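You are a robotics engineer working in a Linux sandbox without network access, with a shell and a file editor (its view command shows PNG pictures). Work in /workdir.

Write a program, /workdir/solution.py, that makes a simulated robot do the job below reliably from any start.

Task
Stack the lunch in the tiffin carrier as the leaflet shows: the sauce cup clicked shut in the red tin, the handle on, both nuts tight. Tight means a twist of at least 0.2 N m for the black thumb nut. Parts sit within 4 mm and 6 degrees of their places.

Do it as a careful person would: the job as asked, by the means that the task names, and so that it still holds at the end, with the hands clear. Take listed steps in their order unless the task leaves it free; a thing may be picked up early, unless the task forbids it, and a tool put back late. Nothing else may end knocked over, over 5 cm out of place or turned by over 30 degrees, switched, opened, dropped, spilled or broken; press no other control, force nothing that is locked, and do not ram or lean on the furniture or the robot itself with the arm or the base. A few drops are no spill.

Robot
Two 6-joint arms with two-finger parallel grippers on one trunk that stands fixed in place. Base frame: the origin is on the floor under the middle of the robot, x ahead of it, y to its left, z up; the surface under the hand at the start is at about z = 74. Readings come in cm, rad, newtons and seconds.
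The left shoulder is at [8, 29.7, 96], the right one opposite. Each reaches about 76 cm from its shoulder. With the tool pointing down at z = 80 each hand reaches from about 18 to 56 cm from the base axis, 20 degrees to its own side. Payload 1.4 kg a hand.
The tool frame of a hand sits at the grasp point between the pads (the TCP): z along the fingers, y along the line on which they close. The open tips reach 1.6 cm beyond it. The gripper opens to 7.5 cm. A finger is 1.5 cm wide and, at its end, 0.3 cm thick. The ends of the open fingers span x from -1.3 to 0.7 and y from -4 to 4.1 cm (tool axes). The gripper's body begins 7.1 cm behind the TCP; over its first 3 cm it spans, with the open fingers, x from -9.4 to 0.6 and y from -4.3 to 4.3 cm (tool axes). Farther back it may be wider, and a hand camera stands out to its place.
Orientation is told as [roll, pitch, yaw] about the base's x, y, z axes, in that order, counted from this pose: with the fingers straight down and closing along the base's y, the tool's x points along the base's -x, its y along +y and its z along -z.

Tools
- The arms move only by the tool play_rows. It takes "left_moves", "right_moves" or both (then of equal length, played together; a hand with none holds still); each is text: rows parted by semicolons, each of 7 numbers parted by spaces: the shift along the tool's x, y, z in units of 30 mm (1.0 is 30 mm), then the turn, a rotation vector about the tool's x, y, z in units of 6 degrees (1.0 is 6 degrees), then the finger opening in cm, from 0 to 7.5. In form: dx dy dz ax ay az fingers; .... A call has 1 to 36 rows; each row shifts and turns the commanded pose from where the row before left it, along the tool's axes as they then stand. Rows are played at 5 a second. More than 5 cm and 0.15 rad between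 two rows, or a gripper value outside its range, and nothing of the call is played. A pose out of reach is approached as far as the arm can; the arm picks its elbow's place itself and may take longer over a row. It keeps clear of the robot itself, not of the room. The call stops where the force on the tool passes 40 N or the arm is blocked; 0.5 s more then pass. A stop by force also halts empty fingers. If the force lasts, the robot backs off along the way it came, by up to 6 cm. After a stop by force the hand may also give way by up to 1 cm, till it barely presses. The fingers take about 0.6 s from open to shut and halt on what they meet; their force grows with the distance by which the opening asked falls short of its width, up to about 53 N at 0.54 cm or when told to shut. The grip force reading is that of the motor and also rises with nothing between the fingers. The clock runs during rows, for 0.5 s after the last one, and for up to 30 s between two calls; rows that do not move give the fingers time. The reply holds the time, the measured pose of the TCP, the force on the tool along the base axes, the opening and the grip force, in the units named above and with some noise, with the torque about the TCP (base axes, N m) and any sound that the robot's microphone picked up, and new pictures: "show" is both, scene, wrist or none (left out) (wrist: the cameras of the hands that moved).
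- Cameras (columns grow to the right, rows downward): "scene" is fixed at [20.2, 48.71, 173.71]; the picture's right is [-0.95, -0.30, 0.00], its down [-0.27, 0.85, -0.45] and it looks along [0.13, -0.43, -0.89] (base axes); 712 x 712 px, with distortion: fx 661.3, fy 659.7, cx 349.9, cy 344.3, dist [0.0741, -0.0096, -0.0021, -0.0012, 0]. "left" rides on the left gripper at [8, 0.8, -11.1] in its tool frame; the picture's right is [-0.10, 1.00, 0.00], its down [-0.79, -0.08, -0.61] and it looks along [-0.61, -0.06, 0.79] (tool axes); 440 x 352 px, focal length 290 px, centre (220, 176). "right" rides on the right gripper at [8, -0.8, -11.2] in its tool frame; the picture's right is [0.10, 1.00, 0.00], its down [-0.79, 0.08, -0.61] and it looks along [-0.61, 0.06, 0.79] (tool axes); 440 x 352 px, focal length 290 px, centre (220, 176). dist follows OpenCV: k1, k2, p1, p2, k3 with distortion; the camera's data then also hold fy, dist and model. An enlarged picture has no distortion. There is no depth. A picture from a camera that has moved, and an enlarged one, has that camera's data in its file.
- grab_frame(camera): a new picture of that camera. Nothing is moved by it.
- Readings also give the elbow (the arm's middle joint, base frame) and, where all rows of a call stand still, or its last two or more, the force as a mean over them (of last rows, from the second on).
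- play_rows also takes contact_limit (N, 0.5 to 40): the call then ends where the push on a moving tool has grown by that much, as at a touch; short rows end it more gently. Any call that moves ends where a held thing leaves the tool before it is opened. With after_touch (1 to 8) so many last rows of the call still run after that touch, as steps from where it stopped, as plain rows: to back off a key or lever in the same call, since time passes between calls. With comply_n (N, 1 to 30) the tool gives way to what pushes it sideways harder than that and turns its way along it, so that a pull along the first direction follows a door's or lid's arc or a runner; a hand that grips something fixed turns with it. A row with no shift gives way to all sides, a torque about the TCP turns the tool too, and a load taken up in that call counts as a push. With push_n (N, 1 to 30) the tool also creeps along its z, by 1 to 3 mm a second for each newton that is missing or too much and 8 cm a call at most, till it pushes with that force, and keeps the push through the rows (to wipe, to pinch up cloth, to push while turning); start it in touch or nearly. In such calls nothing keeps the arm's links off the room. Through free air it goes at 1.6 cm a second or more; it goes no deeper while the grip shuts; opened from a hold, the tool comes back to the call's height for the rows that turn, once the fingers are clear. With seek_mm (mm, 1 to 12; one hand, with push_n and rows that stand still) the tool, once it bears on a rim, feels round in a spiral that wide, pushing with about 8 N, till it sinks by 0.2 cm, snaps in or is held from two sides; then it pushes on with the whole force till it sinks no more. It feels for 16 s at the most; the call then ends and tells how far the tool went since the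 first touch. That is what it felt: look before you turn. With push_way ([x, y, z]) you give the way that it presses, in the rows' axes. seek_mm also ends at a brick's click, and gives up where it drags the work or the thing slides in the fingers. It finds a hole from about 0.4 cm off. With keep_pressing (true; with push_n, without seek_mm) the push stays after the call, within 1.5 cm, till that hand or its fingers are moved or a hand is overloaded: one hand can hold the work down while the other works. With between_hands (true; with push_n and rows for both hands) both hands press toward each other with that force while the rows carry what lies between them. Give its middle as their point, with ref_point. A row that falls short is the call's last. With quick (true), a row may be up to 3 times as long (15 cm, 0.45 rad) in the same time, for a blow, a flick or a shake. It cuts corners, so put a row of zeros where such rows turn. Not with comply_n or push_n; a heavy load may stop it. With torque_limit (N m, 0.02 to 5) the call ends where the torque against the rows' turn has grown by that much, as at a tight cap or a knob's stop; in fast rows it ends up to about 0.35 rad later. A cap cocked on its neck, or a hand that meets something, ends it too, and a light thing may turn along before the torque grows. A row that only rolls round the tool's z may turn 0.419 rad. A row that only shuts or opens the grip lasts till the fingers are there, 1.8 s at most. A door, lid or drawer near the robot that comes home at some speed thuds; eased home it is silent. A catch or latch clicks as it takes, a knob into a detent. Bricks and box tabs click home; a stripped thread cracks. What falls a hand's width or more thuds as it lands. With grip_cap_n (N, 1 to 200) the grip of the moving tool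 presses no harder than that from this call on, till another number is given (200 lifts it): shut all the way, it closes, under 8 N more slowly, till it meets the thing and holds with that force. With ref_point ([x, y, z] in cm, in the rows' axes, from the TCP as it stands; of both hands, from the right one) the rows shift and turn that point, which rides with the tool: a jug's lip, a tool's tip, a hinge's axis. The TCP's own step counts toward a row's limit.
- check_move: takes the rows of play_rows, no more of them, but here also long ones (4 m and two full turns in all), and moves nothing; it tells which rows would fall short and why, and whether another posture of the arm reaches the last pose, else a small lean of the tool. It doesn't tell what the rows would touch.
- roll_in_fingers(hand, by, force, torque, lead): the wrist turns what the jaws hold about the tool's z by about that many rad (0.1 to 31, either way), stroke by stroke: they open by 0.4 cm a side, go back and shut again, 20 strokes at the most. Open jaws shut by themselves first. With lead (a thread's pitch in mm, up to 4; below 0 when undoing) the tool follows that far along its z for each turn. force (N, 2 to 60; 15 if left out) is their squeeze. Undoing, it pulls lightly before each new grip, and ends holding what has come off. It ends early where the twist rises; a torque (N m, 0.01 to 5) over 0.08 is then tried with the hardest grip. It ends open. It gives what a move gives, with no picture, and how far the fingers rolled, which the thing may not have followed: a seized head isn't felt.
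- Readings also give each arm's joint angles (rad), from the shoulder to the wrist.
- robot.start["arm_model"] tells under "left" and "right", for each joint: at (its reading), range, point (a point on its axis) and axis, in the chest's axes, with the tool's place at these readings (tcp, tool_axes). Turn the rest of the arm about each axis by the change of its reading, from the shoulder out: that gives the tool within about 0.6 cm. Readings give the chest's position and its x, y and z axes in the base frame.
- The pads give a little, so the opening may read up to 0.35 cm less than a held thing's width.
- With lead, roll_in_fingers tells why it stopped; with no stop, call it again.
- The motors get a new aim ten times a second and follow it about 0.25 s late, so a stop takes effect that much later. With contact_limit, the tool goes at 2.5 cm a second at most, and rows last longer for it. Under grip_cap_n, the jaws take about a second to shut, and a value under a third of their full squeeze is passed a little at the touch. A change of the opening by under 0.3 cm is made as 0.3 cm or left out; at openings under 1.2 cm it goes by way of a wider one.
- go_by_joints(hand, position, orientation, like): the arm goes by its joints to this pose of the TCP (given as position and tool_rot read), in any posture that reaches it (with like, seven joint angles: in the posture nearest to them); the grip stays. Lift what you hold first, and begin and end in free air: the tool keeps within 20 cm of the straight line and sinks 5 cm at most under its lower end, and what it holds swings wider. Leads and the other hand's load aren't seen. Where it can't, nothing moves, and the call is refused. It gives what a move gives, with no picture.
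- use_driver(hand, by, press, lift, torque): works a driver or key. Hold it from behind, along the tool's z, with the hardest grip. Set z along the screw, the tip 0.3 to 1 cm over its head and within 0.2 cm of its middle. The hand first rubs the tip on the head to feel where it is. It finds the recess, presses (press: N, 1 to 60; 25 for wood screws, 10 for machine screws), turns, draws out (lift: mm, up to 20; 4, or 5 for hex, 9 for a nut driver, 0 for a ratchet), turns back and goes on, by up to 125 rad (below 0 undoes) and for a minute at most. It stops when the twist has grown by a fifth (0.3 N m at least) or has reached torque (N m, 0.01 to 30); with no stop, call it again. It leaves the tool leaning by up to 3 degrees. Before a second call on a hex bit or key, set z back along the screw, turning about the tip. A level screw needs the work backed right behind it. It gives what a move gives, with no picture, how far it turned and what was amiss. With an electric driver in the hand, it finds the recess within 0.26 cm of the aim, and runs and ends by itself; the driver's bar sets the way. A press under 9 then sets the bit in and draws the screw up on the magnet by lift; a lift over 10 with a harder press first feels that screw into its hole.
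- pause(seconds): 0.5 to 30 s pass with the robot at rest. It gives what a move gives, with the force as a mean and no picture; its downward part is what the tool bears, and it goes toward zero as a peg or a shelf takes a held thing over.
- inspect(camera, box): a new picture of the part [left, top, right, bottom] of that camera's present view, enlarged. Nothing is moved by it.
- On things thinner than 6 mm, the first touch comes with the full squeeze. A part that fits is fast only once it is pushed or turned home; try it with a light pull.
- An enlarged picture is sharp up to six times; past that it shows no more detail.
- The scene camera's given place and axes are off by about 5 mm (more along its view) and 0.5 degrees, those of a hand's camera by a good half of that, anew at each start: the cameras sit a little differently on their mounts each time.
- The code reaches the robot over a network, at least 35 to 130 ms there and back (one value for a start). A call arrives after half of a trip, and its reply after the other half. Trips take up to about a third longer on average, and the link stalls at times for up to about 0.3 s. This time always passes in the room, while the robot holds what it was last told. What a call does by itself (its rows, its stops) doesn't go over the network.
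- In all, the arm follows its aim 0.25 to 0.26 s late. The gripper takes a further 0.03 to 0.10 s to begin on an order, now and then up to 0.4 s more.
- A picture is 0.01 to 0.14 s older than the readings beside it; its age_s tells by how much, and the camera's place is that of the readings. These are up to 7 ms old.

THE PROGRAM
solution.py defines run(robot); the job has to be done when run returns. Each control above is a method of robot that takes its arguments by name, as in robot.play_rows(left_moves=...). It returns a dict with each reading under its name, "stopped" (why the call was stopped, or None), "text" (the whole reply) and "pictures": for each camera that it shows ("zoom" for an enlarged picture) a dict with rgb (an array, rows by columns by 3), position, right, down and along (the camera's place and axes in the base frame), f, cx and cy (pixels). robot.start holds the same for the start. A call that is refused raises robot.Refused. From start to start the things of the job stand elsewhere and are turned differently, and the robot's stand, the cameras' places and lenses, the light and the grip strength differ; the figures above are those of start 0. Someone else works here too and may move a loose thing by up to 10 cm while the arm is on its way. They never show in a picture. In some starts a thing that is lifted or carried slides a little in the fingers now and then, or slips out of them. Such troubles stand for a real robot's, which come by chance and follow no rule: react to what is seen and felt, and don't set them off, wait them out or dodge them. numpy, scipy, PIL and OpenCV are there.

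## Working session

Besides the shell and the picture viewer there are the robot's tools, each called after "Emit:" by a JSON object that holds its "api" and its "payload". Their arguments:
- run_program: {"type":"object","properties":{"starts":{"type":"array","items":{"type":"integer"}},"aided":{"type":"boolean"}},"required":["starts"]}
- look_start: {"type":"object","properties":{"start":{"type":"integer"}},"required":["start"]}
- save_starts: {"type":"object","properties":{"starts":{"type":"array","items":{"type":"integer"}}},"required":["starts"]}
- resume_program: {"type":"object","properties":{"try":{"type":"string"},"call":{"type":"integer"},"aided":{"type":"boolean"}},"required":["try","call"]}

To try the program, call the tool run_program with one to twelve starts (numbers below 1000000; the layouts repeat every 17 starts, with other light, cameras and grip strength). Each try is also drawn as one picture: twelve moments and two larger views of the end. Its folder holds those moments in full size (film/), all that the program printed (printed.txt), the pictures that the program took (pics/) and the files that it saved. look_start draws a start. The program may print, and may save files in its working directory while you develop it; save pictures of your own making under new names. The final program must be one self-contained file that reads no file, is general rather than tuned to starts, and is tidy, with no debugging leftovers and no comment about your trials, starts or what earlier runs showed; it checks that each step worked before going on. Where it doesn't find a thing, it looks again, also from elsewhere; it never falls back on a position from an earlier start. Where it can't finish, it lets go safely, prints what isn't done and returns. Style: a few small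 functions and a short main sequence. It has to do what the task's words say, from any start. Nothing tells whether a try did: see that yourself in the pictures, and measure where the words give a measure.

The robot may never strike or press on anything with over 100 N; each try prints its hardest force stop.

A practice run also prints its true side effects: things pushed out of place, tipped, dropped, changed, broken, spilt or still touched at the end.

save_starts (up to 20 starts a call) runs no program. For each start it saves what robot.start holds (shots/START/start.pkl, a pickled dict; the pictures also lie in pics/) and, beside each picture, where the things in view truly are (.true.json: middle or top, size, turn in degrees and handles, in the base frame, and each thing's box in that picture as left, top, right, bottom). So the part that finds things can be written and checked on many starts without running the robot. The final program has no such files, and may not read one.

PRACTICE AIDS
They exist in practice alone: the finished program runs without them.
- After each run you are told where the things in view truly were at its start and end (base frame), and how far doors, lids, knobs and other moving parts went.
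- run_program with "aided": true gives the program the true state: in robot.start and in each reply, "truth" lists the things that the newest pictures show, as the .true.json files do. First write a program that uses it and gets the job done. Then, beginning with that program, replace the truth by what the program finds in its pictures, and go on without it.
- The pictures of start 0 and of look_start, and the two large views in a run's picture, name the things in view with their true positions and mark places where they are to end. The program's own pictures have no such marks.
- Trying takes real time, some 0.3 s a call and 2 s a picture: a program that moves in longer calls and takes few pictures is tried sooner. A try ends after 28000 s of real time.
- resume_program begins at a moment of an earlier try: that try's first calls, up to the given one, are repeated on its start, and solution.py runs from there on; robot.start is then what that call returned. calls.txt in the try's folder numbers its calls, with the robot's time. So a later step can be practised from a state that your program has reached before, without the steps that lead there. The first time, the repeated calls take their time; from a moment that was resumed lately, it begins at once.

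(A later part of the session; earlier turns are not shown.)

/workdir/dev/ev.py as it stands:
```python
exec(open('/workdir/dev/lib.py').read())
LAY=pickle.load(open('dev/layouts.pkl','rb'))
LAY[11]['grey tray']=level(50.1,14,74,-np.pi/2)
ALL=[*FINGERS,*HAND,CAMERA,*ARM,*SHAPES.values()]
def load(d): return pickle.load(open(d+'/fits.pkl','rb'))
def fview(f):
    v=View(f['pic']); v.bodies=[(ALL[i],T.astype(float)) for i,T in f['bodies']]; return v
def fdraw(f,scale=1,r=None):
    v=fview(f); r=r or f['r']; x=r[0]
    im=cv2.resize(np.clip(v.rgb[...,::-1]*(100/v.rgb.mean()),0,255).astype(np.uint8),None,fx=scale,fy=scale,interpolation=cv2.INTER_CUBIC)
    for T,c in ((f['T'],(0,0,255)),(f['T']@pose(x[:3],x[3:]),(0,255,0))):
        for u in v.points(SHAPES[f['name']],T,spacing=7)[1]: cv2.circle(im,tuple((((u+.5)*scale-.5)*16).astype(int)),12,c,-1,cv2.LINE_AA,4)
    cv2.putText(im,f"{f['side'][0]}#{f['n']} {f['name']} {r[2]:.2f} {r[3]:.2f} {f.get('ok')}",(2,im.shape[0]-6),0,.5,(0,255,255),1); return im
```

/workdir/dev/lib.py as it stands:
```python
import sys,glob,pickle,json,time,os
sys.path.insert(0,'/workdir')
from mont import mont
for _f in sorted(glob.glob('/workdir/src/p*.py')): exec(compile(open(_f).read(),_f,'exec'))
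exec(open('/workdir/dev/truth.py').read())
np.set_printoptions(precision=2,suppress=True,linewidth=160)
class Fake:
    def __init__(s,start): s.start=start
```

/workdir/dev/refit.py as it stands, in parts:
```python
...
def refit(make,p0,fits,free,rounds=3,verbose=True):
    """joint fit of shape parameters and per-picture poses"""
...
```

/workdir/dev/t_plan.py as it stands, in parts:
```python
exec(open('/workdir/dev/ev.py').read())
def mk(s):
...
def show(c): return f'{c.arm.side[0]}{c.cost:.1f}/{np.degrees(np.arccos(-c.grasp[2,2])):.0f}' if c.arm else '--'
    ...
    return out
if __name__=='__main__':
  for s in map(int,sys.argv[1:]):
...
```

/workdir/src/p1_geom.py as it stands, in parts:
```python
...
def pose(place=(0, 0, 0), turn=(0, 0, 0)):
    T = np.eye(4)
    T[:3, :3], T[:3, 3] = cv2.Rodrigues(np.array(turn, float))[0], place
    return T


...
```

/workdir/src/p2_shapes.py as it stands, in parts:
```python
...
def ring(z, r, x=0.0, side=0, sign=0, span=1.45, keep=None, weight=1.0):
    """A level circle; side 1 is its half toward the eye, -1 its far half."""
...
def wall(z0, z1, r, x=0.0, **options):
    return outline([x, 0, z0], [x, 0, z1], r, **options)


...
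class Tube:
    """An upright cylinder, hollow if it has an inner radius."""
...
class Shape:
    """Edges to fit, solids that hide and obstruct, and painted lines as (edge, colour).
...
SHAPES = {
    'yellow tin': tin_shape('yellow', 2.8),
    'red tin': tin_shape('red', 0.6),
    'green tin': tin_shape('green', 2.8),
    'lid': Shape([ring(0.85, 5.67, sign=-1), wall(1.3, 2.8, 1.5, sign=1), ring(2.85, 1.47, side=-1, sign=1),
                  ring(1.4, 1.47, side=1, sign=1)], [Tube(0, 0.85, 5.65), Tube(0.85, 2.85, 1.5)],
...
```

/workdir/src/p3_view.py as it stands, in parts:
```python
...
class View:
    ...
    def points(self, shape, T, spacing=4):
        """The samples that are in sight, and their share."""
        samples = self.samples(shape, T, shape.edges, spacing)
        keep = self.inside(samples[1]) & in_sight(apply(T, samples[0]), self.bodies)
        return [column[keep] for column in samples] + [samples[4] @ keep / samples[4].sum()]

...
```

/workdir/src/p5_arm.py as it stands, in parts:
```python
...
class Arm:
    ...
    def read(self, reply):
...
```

```bash
cd /workdir; for s in 26 28 19; do echo == $s; sed -n '/> move_frame/,$p' runs/011_start$s/log.txt | cut -c1-170 | grep -v "move [lr] by" | tail -17; done
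```

```text
== 26
  53 > let_go right frame [ 38. -15.  74.]/-60 8.500
  56   watch right (frame) -> True
  57     see r#34 frame True hits 0.97 share 0.78 x [0.06 0.06 0.1 ] [-0.1  0.   0.7]
  58 TRUTH [('tiffin frame', [38.3, -14.5, 83.6], [74.0, 93.2], -58.0, 0)]
  58 frame est [ 38.08 -15.03  74.01]/-59
  58 CHECKPOINT yellow
  58 > seat_part yellow tin
  58 > fetch yellow tin
  58   carry_to_seat yellow tin [39.66 18.07 74.41]/88 -> Carry(2.0 right tilt 30)
  58 > take right yellow tin [2.07 4.98 5.04]/150
  63     see r#35 yellow tin True hits 0.85 share 0.60 x [0.19 0.09 0.16] [ 0.1 -0.2  0. ]
  65     see r#36 yellow tin True hits 0.87 share 0.53 x [-0.02  0.05 -0.03] [0. 0. 0.]
  69 > lift right yellow tin 4
  71     see r#37 yellow tin True hits 0.96 share 0.42 x [-0.31 -0.04  0.05] [-0.3 -0.  -0. ]
  71 > post_watcher right yellow tin
  72 TROUBLE in post_watcher: the frame is not where it was
  72 CHECKPOINT trouble72
== 28
  47 > let_go right frame [ 38. -15.  74.]/120 8.500
  50   watch right (frame) -> True
  51     see r#31 frame True hits 0.95 share 0.80 x [ 0.33 -0.04  0.11] [-0.2 -0.1  0.1]
  52 TRUTH [('tiffin frame', [38.2, -14.0, 83.6], [74.0, 93.2], -59.0, 0)]
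  52 frame est [ 37.84 -14.77  74.01]/120
  52 CHECKPOINT yellow
  52 > seat_part yellow tin
  52 > fetch yellow tin
  52   carry_to_seat yellow tin [43.25  9.24 74.41]/88 -> Carry(1.6 right tilt 10)
  52 > take right yellow tin [-1.88  5.03  5.03]/-165
  56     see r#32 yellow tin True hits 0.89 share 0.75 x [-0.13  0.24  0.14] [ 0.1 -0.1 -0.1]
  58     see r#33 yellow tin True hits 0.90 share 0.80 x [-0.06 -0.04  0.01] [ 0.1  0.1 -0.1]
  64 > lift right yellow tin 4
  66     see r#34 yellow tin True hits 0.93 share 0.77 x [-0.1   0.09  0.06] [-0.2  0.  -0.6]
  66 > post_watcher right yellow tin
  67 TROUBLE in post_watcher: the frame is not where it was
  67 CHECKPOINT trouble67
== 19
  53 > let_go right frame [ 33. -12.  74.]/150 8.500
  56   watch right (frame) -> True
  57     see r#34 frame True hits 0.91 share 0.76 x [-0.26  0.01 -0.16] [ 0.1 -0.4 -1.2]
  58 TRUTH [('tiffin frame', [33.0, -12.4, 83.6], [74.0, 93.2], 150.0, 0)]
  58 frame est [ 33.3  -12.11  73.99]/149
  58 CHECKPOINT yellow
  58 > seat_part yellow tin
  58 > fetch yellow tin
  58   carry_to_seat yellow tin [39.28  9.6  74.43]/97 -> Carry(1.4 right tilt 10)
  58 > take right yellow tin [-1.88  5.03  5.03]/-165
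  62     see r#35 yellow tin True hits 0.78 share 0.73 x [ 0.11 -0.02  0.18] [ 0.  -0.3 -0. ]
  64     see r#36 yellow tin True hits 0.77 share 0.75 x [-0.01 -0.03 -0.  ] [ 0.   0.  -0.1]
  70 > lift right yellow tin 4
  72     see r#37 yellow tin True hits 0.84 share 0.66 x [-0.44  0.06  0.13] [ 0.2  0.2 -3. ]
  72 > post_watcher right yellow tin
  73 TROUBLE in post_watcher: the frame is not where it was
  73 CHECKPOINT trouble73
```

```bash
cd /workdir; sed -n '/> lift/,$p' runs/011_start32/log.txt | cut -c1-150 | grep -v "move [lr] by" | awk 'NR<32'; echo ...; tail -22 runs/011_start32/log.txt | cut -c1-170
```

```text
 109 > lift left yellow tin 4
 111     see l#58 yellow tin True hits 0.93 share 0.67 x [0.2  0.13 0.05] [ 0.1 -0.1  2.5]
 111 > post_watcher left yellow tin
 114     see r#59 frame True hits 0.88 share 0.28 x [-0.29  0.54 -0.33] [ 0.4  0.  -0.1]
 114     see r#59 first rod True hits 0.95 share 1.00 x [-0.35  0.79  0.39] [-0.  0. -0.]
 114     see r#59 second rod True hits 0.92 share 1.00 x [ 0.03 -2.86 -1.42] [-0.  -0.1  0.1]
 115     see r#60 frame True hits 0.86 share 0.27 x [ 0.03  0.01 -0.01] [-0. -0.  0.]
 115     see r#60 first rod True hits 0.95 share 1.00 x [-0.23  0.58  0.27] [-0.  0.  0.]
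 115     see r#60 second rod True hits 0.91 share 1.00 x [ 0.02 -0.68 -0.36] [-0.  -0.1 -0. ]
 116 > line_up left yellow tin 17.000
 121     see r#61 frame True hits 0.86 share 0.28 x [ 0.01  0.   -0.01] [-0. -0.  0.]
 121     see r#61 yellow tin True hits 0.93 share 0.66 x [ 0.39 -0.02 -0.73] [-2.2 -6.9 -0.7]
 121     see r#61 first rod True hits 0.97 share 1.00 x [-0.74  1.7   0.84] [ 0. -0.  0.]
 121     see r#61 second rod True hits 0.90 share 0.53 x [ 0.02 -1.4  -0.69] [-0. -0.  0.]
 122     see l#62 yellow tin True hits 0.98 share 0.67 x [ 0.4  -0.25  0.25] [-0.1 -0.   1.1]
 122   observe left yellow tin -> True
 122   doubt 0.108
 122   miss yellow tin [33.29 -4.51 91.04]/121 -> (0.212,1.603)
 127     see r#63 frame True hits 0.92 share 0.28 x [ 0.01 -0.01 -0.02] [-0. -0. -0.]
 127     see r#63 yellow tin True hits 0.97 share 0.65 x [ 0.    0.26 -0.12] [ 0.2 -0.3 -0.4]
 127     see r#63 first rod True hits 0.92 share 1.00 x [-0.78  1.78  0.88] [ 0. -0.  0.]
 127     see r#63 second rod True hits 0.95 share 1.00 x [ 0.02 -1.29 -0.66] [ 0. -0. -0.]
 128     see l#64 yellow tin True hits 0.99 share 0.68 x [ 0.02 -0.01  0.01] [ 0. -0.  0.]
 128   observe left yellow tin -> True
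 128   doubt 0.098
 128   miss yellow tin [33.32 -4.48 91.04]/121 -> (0.233,0.286)
 128 > post_watcher left yellow tin
 130     see r#65 second rod True hits 0.98 share 1.00 x [ 0.43 -0.71 -0.38] [ 0.  -0.2 -0. ]
 131     see r#66 second rod True hits 1.00 share 1.00 x [ 0.12 -0.48 -0.26] [ 0.  -0.1  0.1]
 134     see r#67 yellow tin True hits 0.96 share 0.59 x [0.01 0.16 0.13] [ 0.3 -0.4 -0.1]
 134     see r#67 second rod True hits 0.98 share 1.00 x [ 0.18 -0.65 -0.36] [ 0.  -0.1  0. ]
...
 154    move l by [ 0.01 -0.02 -0.84] err [-0.04  0.04  0.02] [ 0.1 -0.1 -0.1] F [3.1, -4.1, -1.4] w 0.36
 155    move l by [ 0.04 -0.04 -0.02] err [0.04 0.   0.01] [ 0.1 -0.2 -0. ] F [-1.2, 0.9, -4.4] w 0.36
 156     see r#77 frame True hits 0.90 share 0.28 x [-0.01  0.03  0.03] [-0. -0.  0.]
 156     see r#77 yellow tin True hits 0.97 share 0.63 x [-0.02  0.08  0.03] [ 0.   0.  -0.1]
 156     see r#77 first rod True hits 0.81 share 1.00 x [-0.78  1.76  0.87] [ 0. -0. -0.]
 156     see r#77 second rod True hits 0.93 share 0.74 x [ 0.03 -2.05 -1.01] [-0.  0.  0.]
 157     see l#78 yellow tin True hits 0.97 share 0.68 x [-0.03 -0.01  0.07] [ 0.  -0.1 -0. ]
 157   observe left yellow tin -> True
 157   doubt 0.076
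 157   miss yellow tin [33.34 -4.53 90.14]/121 -> (0.048,0.028)
 158    move l by [-0.01  0.03 -0.52] err [-0.09 -0.09  0.18] [ 0.  -0.1  0.1] F [0.0, 0.1, -0.7] w 0.36
 159    move l by [ 0.09  0.09 -0.78] err [0.03 0.03 0.  ] [-0.  -0.1 -0.1] F [0.3, -0.6, -1.5] w 0.36
 160    move l by [-0.03 -0.03 -0.8 ] err [ 0.07 -0.01  0.  ] [-0.  -0.2 -0.1] F [0.3, 0.2, 0.0] w 0.36
 160   lower left yellow tin [15.6 15.  14.2] -> True
 161     see r#79 frame True hits 0.93 share 0.25 x [-0.02 -0.07  0.1 ] [0.1 0.  0.9]
 161     see r#79 yellow tin True hits 0.91 share 0.60 x [-0.03  0.07  0.04] [ 0. -0. -0.]
 161     see r#79 second rod True hits 0.95 share 0.55 x [-0.02  0.15  0.16] [-0.  -0.   0.8]
 162     see l#80 yellow tin True hits 0.97 share 0.65 x [-0.   -0.04 -0.03] [-0.  0.  0.]
 162   observe left yellow tin -> True
 162   miss yellow tin [33.53 -4.43 88.24]/123 -> (0.384,0.034)
 162 TROUBLE in seat_part: the yellow tin missed a rod
 162 CHECKPOINT trouble162
```

```bash
cd /workdir; sed -n '/> lift/,$p' runs/011_start23/log.txt | grep -E "doubt|miss|False|post_w" | cut -c1-120 | head -30; echo; sed -n '/> lift .* handle/,$p' runs/011_start17/log.txt | grep -v "move [lr] by" | cut -c1-120 | head -42; cat > dev/show.py <<'E'
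exec(open('/workdir/dev/ev.py').read())
def pics(d,ns,scale=1,cols=3,out='/tmp/f.png',names=None):
    F=load(d); ims=[]
    for n in ns:
        fs=[f for f in F if f['n']==n and f['mode']=='measure' and (not names or f['name'] in names)]
        if not fs: continue
        v=fview(fs[0]); im=cv2.resize(np.clip(v.rgb[...,::-1]*(100/v.rgb.mean()),0,255).astype(np.uint8),(440*scale,352*scale),interpolation=cv2.INTER_CUBIC); k=440*scale/v.rgb.shape[1]
        for i,f in enumerate(fs):
            v=fview(f); x=f['r'][0]
            for u in v.points(SHAPES[f['name']],f['T']@pose(x[:3],x[3:]),spacing=7)[1]: cv2.circle(im,tuple((((u+.5)*k-.5)*16).astype(int)),10,(0,255,0) if f.get('ok') else (0,0,255) if f.get('ok') is not None else (255,128,0),-1,cv2.LINE_AA,4)
            cv2.putText(im,f"{f['side'][0]}#{n} {f['name']} {f['r'][2]:.2f} {f['r'][3]:.2f}",(2,12+12*i),0,.4,(0,255,255),1)
        ims.append(im)
    ims+=[ims[0]*0]*(-len(ims)%cols); cv2.imwrite(out,np.vstack([np.hstack(ims[i:i+cols]) for i in range(0,len(ims),cols)]))
if __name__=='__main__': pics('runs/'+sys.argv[1],[int(a) for a in sys.argv[4:]],int(sys.argv[2]),int(sys.argv[3]))
E
```

```text
  91 > post_watcher left yellow tin
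 101   doubt 0.155
 101   miss yellow tin [37.32 -0.14 91.02]/91 -> (0.235,0.377)
 107   doubt 0.147
 107   miss yellow tin [37.32 -0.13 91.02]/91 -> (0.048,0.029)
 107 > post_watcher left yellow tin
 115   doubt 0.201
 115   miss yellow tin [37.23 -0.23 91.01]/90 -> (0.220,0.058)
 121   doubt 0.196
 121   miss yellow tin [37.25 -0.23 91.01]/90 -> (0.214,0.045)
 121 > post_watcher left yellow tin
 130   doubt 0.245
 130   miss yellow tin [37.27 -0.16 91.01]/91 -> (0.245,0.070)
 135     see l#66 yellow tin False hits 0.73 share 0.63 x [ 0.04  0.04 -0.11] [-0.1  0.1 -0. ]
 135   doubt 0.246
 135   miss yellow tin [37.28 -0.14 91.01]/91 -> (0.141,0.041)
 135 > post_watcher left yellow tin
 144   doubt 0.286
 144   miss yellow tin [37.23 -0.22 91.01]/90 -> (0.197,0.163)
 150   doubt 0.281
 150   miss yellow tin [37.22 -0.24 91.01]/90 -> (0.020,0.098)
 150 > post_watcher left yellow tin
 159   doubt 0.322
 159   miss yellow tin [37.19 -0.42 91.01]/90 -> (0.143,0.260)
 163   doubt 0.320
 163   miss yellow tin [37.2  -0.44 91.01]/90 -> (0.077,0.003)
 163 > post_watcher left yellow tin

 575 > lift right handle 4
 577 > post_watcher right handle
 579     see l#212 lid True hits 0.95 share 0.64 x [-0.48  0.07 -0.15] [ 0.2 -0.1 -0.1]
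 579     see l#212 second rod True hits 0.96 share 1.00 x [ 1.06 -0.33  0.56] [-0.1  0.   0.2]
 580     see l#213 lid True hits 0.95 share 0.65 x [-0.22 -0.1  -0.19] [ 0.1 -0.1  0. ]
 580     see l#213 second rod True hits 0.98 share 1.00 x [ 0.84 -0.24  0.45] [-0.  0.  0.]
 581 > line_up right handle 20.400
 586     see l#214 handle True hits 0.95 share 0.80 x [ 0.12 -0.23 -0.08] [0.  0.1 0.1]
 586     see l#214 lid True hits 0.96 share 0.54 x [-0.17 -0.11 -0.16] [ 0.2 -0.1 -0.1]
 586     see l#214 second rod True hits 1.00 share 1.00 x [ 0.46 -0.15  0.23] [-0.   0.   0.1]
 587     see r#215 lid True hits 0.93 share 0.67 x [ 0.15 -0.08 -0.15] [-0.3 -0.1  0.1]
 587   observe right handle -> True
 587   doubt 0.310
 587   miss handle [33.5  -4.05 94.51]/-62 -> (0.380,0.124)
 592     see l#216 handle True hits 0.96 share 0.80 x [0.1  0.   0.09] [ 0.1  0.  -0.1]
 592     see l#216 lid True hits 0.98 share 0.50 x [-0.2  -0.11 -0.18] [ 0.2 -0.1 -0. ]
 592     see l#216 second rod True hits 1.00 share 1.00 x [ 0.63 -0.19  0.32] [-0.  0.  0.]
 593     see r#217 lid True hits 0.88 share 0.70 x [ 0.06 -0.08 -0.16] [-0.2  0.1  0. ]
 593   observe right handle -> True
 593   doubt 0.294
 593   miss handle [33.5  -4.01 94.5 ]/-62 -> (0.301,0.138)
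 593 > post_watcher right handle
 595     see l#218 lid True hits 0.92 share 0.46 x [-0.08 -0.2  -0.2 ] [ 0.2 -0.1  0. ]
 595     see l#218 second rod True hits 1.00 share 1.00 x [-0.59 -0.18 -0.28] [0.  0.  0.6]
 596     see l#219 lid True hits 0.92 share 0.46 x [-0.12 -0.18 -0.17] [ 0.1 -0.1  0. ]
 596     see l#219 second rod True hits 1.00 share 1.00 x [-0.31 -0.06 -0.15] [0. 0. 0.]
 601     see l#220 handle True hits 0.85 share 0.72 x [ 0.1   0.17 -0.08] [-0.1 -0.2  0. ]
 601     see l#220 lid True hits 0.95 share 0.44 x [-0.1  -0.15 -0.15] [ 0.2 -0.  -0. ]
 601     see l#220 second rod True hits 0.90 share 1.00 x [-1.5  -0.24 -0.77] [ 0.  0. -0.]
 602     see r#221 lid True hits 0.92 share 0.68 x [ 0.01 -0.02 -0.1 ] [-0.2  0.   0. ]
 602   observe right handle -> True
 602   doubt 0.316
 602   miss handle [33.53 -4.02 94.5 ]/-62 -> (0.080,0.196)
 607     see l#222 handle True hits 0.84 share 0.70 x [ 0.21  0.03 -0.02] [ 0.1  0.  -0.1]
 607     see l#222 lid True hits 0.96 share 0.45 x [-0.11 -0.17 -0.15] [ 0.1 -0.  -0. ]
 607     see l#222 second rod True hits 1.00 share 1.00 x [-1.3  -0.21 -0.66] [ 0.  0. -0.]
 608     see r#223 lid True hits 0.92 share 0.68 x [ 0.02 -0.04 -0.09] [-0.2  0.   0. ]
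 608   observe right handle -> True
 608   doubt 0.301
 608   miss handle [33.52 -3.99 94.5 ]/-62 -> (0.093,0.051)
 608 > post_watcher right handle
 610     see l#224 lid True hits 0.95 share 0.62 x [-0.22 -0.13 -0.12] [ 0.1 -0.  -0. ]
```

```bash
cd /workdir; python3 - <<'E'
exec(open('/workdir/dev/show.py').read().split("if __name__")[0])
pics('runs/011_start17',[212,214,215,220],cols=4,out='/tmp/a.png'); 
F=load('runs/011_start23'); ns=sorted({f['n'] for f in F if f['call']>91 and f['side']=='right'}); print(ns)
pics('runs/011_start23',[ns[0],ns[2],ns[6],ns[10]],cols=4,out='/tmp/b.png'); pics('runs/011_start32',[59,61,62,67],cols=4,out='/tmp/c.png')
cv2.imwrite('/tmp/f.png',np.vstack([cv2.imread(f'/tmp/{c}.png') for c in 'abc']))
E
```

```text
[49, 50, 51, 53, 55, 56, 57, 59, 61, 62, 63, 65, 67, 68, 69, 71, 73, 74, 75, 77, 79, 80]
```

View /tmp/f.png

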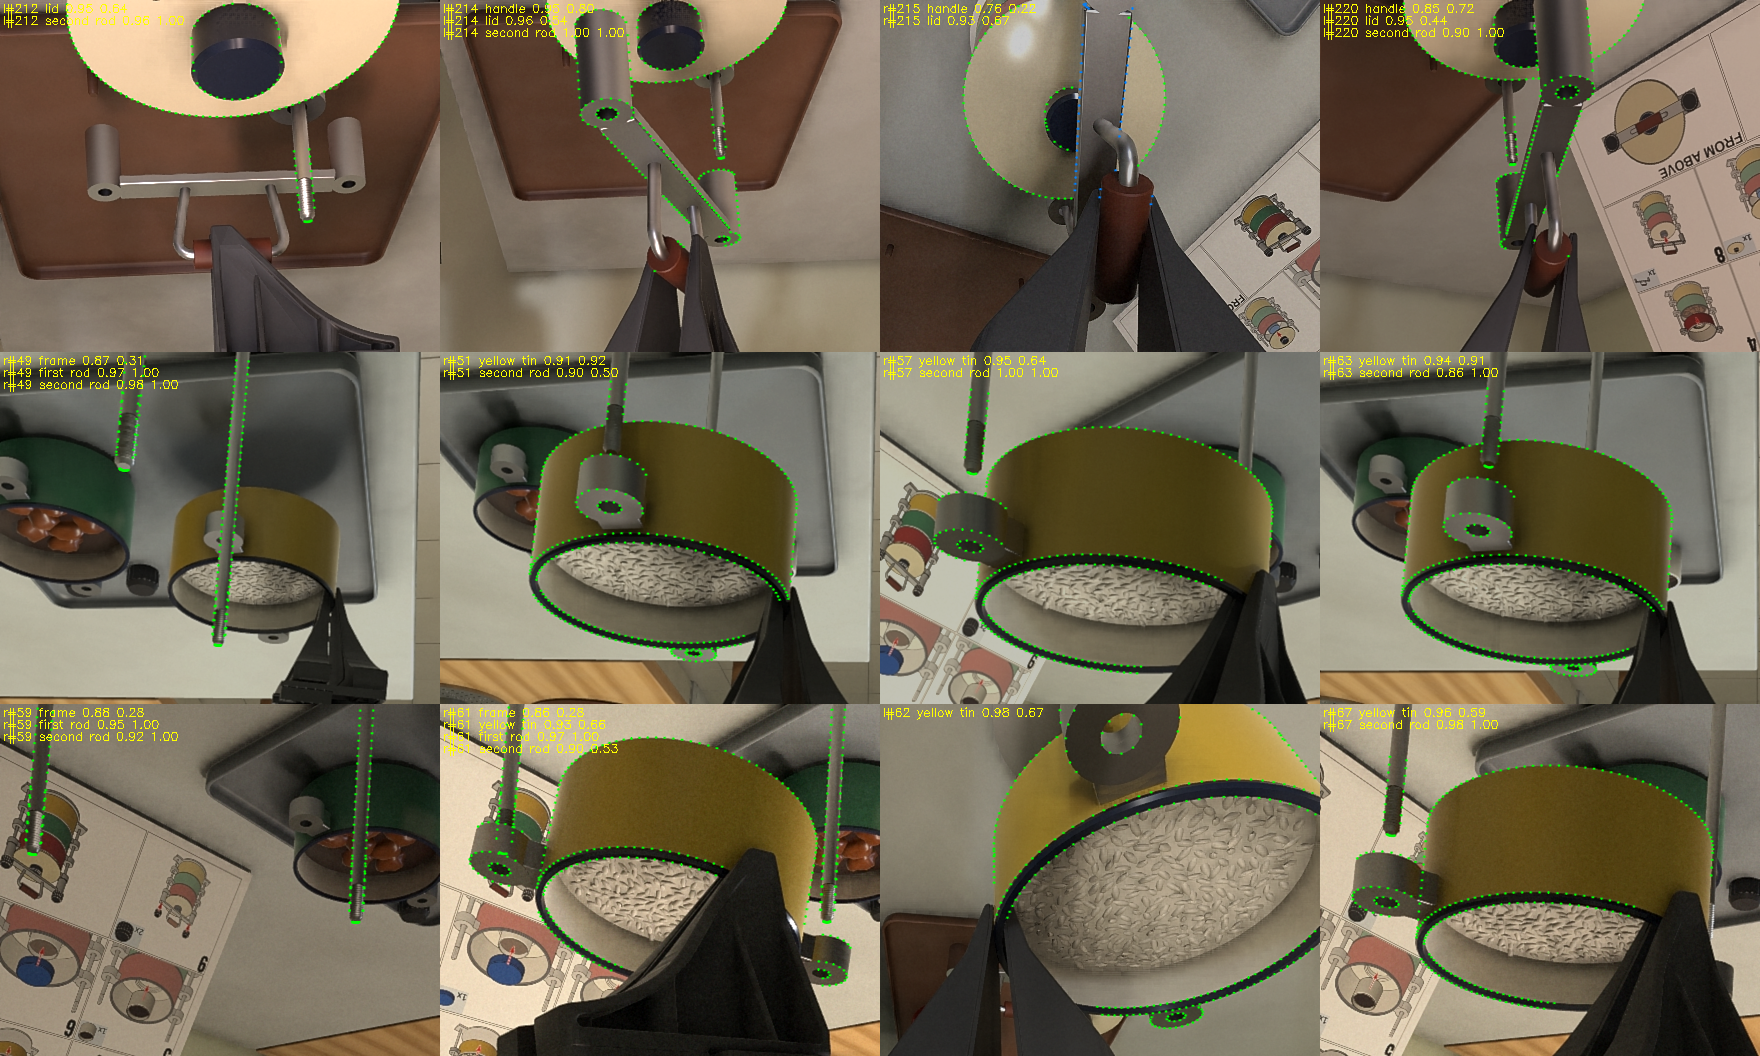

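```bash
cd /workdir; grep -E "TRUTH|rel |!!|TEXT|tips|lower|CHECK" runs/011_start17/log.txt | cut -c1-420 | sed -E "s/\{'[a-z ]+': (True|None|False)[^}]*\}//g"; sed -n '/CHECKPOINT press/,/CHECKPOINT lid/p' runs/011_start17/log.txt | grep move
```

```text
  80 TRUTH [('tiffin frame', [34.1, -3.6, 83.6], [74.0, 93.2], -64.0, 0)]
  80 CHECKPOINT yellow
 147   lower left yellow tin [15.6 15.  14.2] -> True
 153   lower left yellow tin [11.05  7.9   4.75  1.6 ] -> True
 156   lower left yellow tin [1.2 0.9 0.6] -> True
 160  {'frame': np.True_, 'yellow tin': None, 'first rod': np.True_, 'second rod': np.True_} rel [-0.02  0.    0.6 ]/-0
 161 TRUTH [('tiffin frame', [34.2, -3.6, 83.6], [74.0, 93.2], -63.0, 0), ('yellow rice tin', [34.3, -3.6, 77.1], [74.6, 79.6], -63.0, 0)]
 161 CHECKPOINT green
 249   lower left green tin [15.6 15.  14.2] -> True
 254   lower left green tin [11.53  8.87  6.2 ] -> True
 257   lower left green tin [5.8 5.5 5.2] -> True
 261  {'frame': np.True_, 'green tin': np.True_, 'yellow tin': None, 'first rod': np.True_, 'second rod': np.True_} rel [-0.05  0.07  5.2 ]/-0
 262 TRUTH [('tiffin frame', [34.2, -3.6, 83.6], [74.0, 93.2], -63.0, 0), ('green adobo tin', [34.3, -3.6, 81.7], [79.2, 84.2], -63.0, 0)]
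 262 CHECKPOINT red
 339   lower right red tin [15.6 15.  14.2] -> True
 342   lower right red tin [10.8] -> True
 345   lower right red tin [10.4 10.1  9.8] -> True
 349   rel [-0.09 -0.07  9.78]/-180
 350 TRUTH [('tiffin frame', [34.2, -3.6, 83.6], [74.0, 93.2], -63.0, 0), ('red sauce tin', [34.3, -3.6, 86.3], [83.8, 88.8], 117.0, 0)]
 350 CHECKPOINT cup
 415   lower left cup [1.2 0.9 0.6] -> True
 419   rel [ 0.02 -0.09 10.38]/90
 420 TRUTH [('tiffin frame', [34.2, -3.6, 83.6], [74.0, 93.2], -63.0, 0), ('sauce cup', [34.1, -3.7, 85.9], [84.5, 87.3], -122.0, 0), ('sauce cup lid', [38.8, 32.9, 74.9], [74.4, 75.5], 87.0, 0)]
 420 CHECKPOINT cap
 490   lower left cap [2.6 2.3 2. ] -> True
 494   rel [ 0.21 -0.11 12.47]/150
 495 TRUTH [('tiffin frame', [34.2, -3.6, 83.6], [74.0, 93.2], -63.0, 0), ('sauce cup', [34.0, -3.6, 85.9], [84.5, 87.3], -123.0, 0), ('sauce cup lid', [34.0, -3.7, 87.2], [86.6, 87.7], -6.0, 0)]
 495 CHECKPOINT press
 500   !! play_rows stopped in row 8 (left hand): the force on the tool changed by as much as was asked; the commanded pose now lies on the row's line, as far along as the tool got []
 501   !! play_rows None ['heard: snap']
 501   TEXT {'push_n': 15, 'push_way': [0.183, 0.008, 0.983]} clock: 692.7 | left_position: [33.83, -4.06, 89.49] | left_tool_rot: [0.012, -0.225, -1.377] | left_wrist_force: [-1.0, 1.5, 15.8] | left_mean force: [-1.02, 0.86, 15.29] | left_torque: [0.13, 0.12, -0.04] | left_grip_width: 0.0 | left_finger_force: 37.8 | left_joint angles: [0.895, 0.646, 0.0, 1.29, 1.0, 1.478, -0.471] | left_elbow: [17.19, 16.0, 117.1] |
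 501 tips [-0.44  0.12  3.69]
 502   TEXT {'push_n': 30, 'push_way': [0.183, 0.008, 0.983]} clock: 696.4 | left_position: [33.75, -3.89, 88.69] | left_tool_rot: [0.01, -0.22, -1.375] | left_wrist_force: [-3.9, 3.4, 30.1] | left_mean force: [-2.08, 1.65, 27.45] | left_torque: [0.2, 0.14, 0.0] | left_grip_width: 0.0 | left_finger_force: 37.3 | left_joint angles: [0.895, 0.648, 0.0, 1.319, 0.974, 1.48, -0.469] | left_elbow: [17.19, 16.0, 117.1] | ri
 502 tips [-0.65  0.13  2.89]
 504 TRUTH [('sauce cup', [34.3, -3.8, 85.9], [84.5, 87.3], -123.0, 0), ('sauce cup lid', [34.3, -3.8, 87.1], [86.5, 87.6], -6.0, 0)]
 504 CHECKPOINT lid
 558   lower right lid [5.2 4.9 4.6] -> True
 562   rel [-0.01 -0.   14.32]/-45
 563 TRUTH [('tiffin frame', [34.2, -3.6, 83.6], [74.0, 93.2], -63.0, 0), ('tiffin lid', [34.1, -3.8, 89.7], [88.2, 91.2], 37.0, 0), ('sauce cup lid', [34.3, -3.8, 87.1], [86.5, 87.6], -6.0, 0)]
 563 CHECKPOINT handle
 650 CHECKPOINT trouble650
 497    move l by [ 0.03 -0.24  1.3 ] err [ 0.05 -0.07  0.09] [ 0.1 -0.1  0.3] F [-4.6, 5.0, -2.0] w 0.0
 498    move l by [-0.05  0.07 -3.09] err [-0.23 -0.02 -0.09] [0.1 0.3 0.2] F [0.5, 1.8, 2.1] w 0.0
 499    move l by [0.23 0.02 0.09] err [ 0.05 -0.06 -0.06] [ 0.  -0.2 -0.2] F [2.5, -2.4, 0.7] w 0.0
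 500    move l by [-0.05  0.06 -2.14] err [0.04 0.13 1.33] [-0.1 -0.1 -0.3] F [-4.4, 6.0, -0.2] w 0.0
 503    move l by [ 0.11 -0.35  8.04] err [ 0.16 -0.26 -1.56] [-0.3 -0.4  0. ] F [-3.8, 5.1, -2.6] w 0.0
```

```bash
cd /workdir; cat > /tmp/a.py <<'E'
exec(open('/workdir/dev/refit.py').read())
def make(zf,R,zk,rk,rt,zb,rb):
    return Shape([ring(zf, R, sign=-1), wall(1.3, 2.8, rk, sign=1), ring(zk, rt, side=-1, sign=1), ring(zb, rb, side=1, sign=1)], [Tube(0, 0.7, 5.5), Tube(0.85, 2.7, 1.4)],[])
fs=[f for d in glob.glob('runs/011_start*') for f in load(d) if f['name']=='lid' and f.get('ok') and f['r'][3]>.5]
print(len(fs))
p=dict(zf=.85,R=5.67,zk=2.85,rk=1.5,rt=1.47,zb=1.4,rb=1.47)
refit(make,p,fs,['zf','rk','rt','zb','rb'],4)
E
python3 /tmp/a.py; python3 - <<'E'
import cv2,numpy as np
exec(open('/workdir/dev/ev.py').read())
F=[f for f in load('runs/011_start17') if f['name']=='lid' and f.get('ok')]
print([(f['n'],f['side'][0],round(f['pic']['f'])) for f in F][:24])
a=cv2.imread('runs/005_start13/p007_tiffin_lid.png'); g=[f for f in F if f['side']=='left'][1]
cv2.imwrite('/tmp/f.png',np.hstack([cv2.resize(a,(704,704)),fdraw(g,2)]))
E
```

```text
54
{'zf': '0.872+-0.008', 'rk': '1.510+-0.003', 'rt': '1.539+-0.007', 'zb': '1.457+-0.009', 'rb': '1.477+-0.004'}
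[(12, 'r', 1240), (13, 'r', 290), (39, 'r', 290), (190, 'r', 571), (191, 'r', 518), (192, 'r', 501), (195, 'l', 863), (196, 'r', 458), (197, 'l', 858), (198, 'r', 458), (199, 'l', 866), (200, 'r', 458), (201, 'l', 866), (202, 'r', 458), (203, 'l', 974), (204, 'r', 458), (205, 'l', 967), (206, 'r', 459), (207, 'r', 614), (208, 'l', 925), (212, 'l', 1064), (213, 'l', 1290), (214, 'l', 768), (215, 'r', 420)]
```

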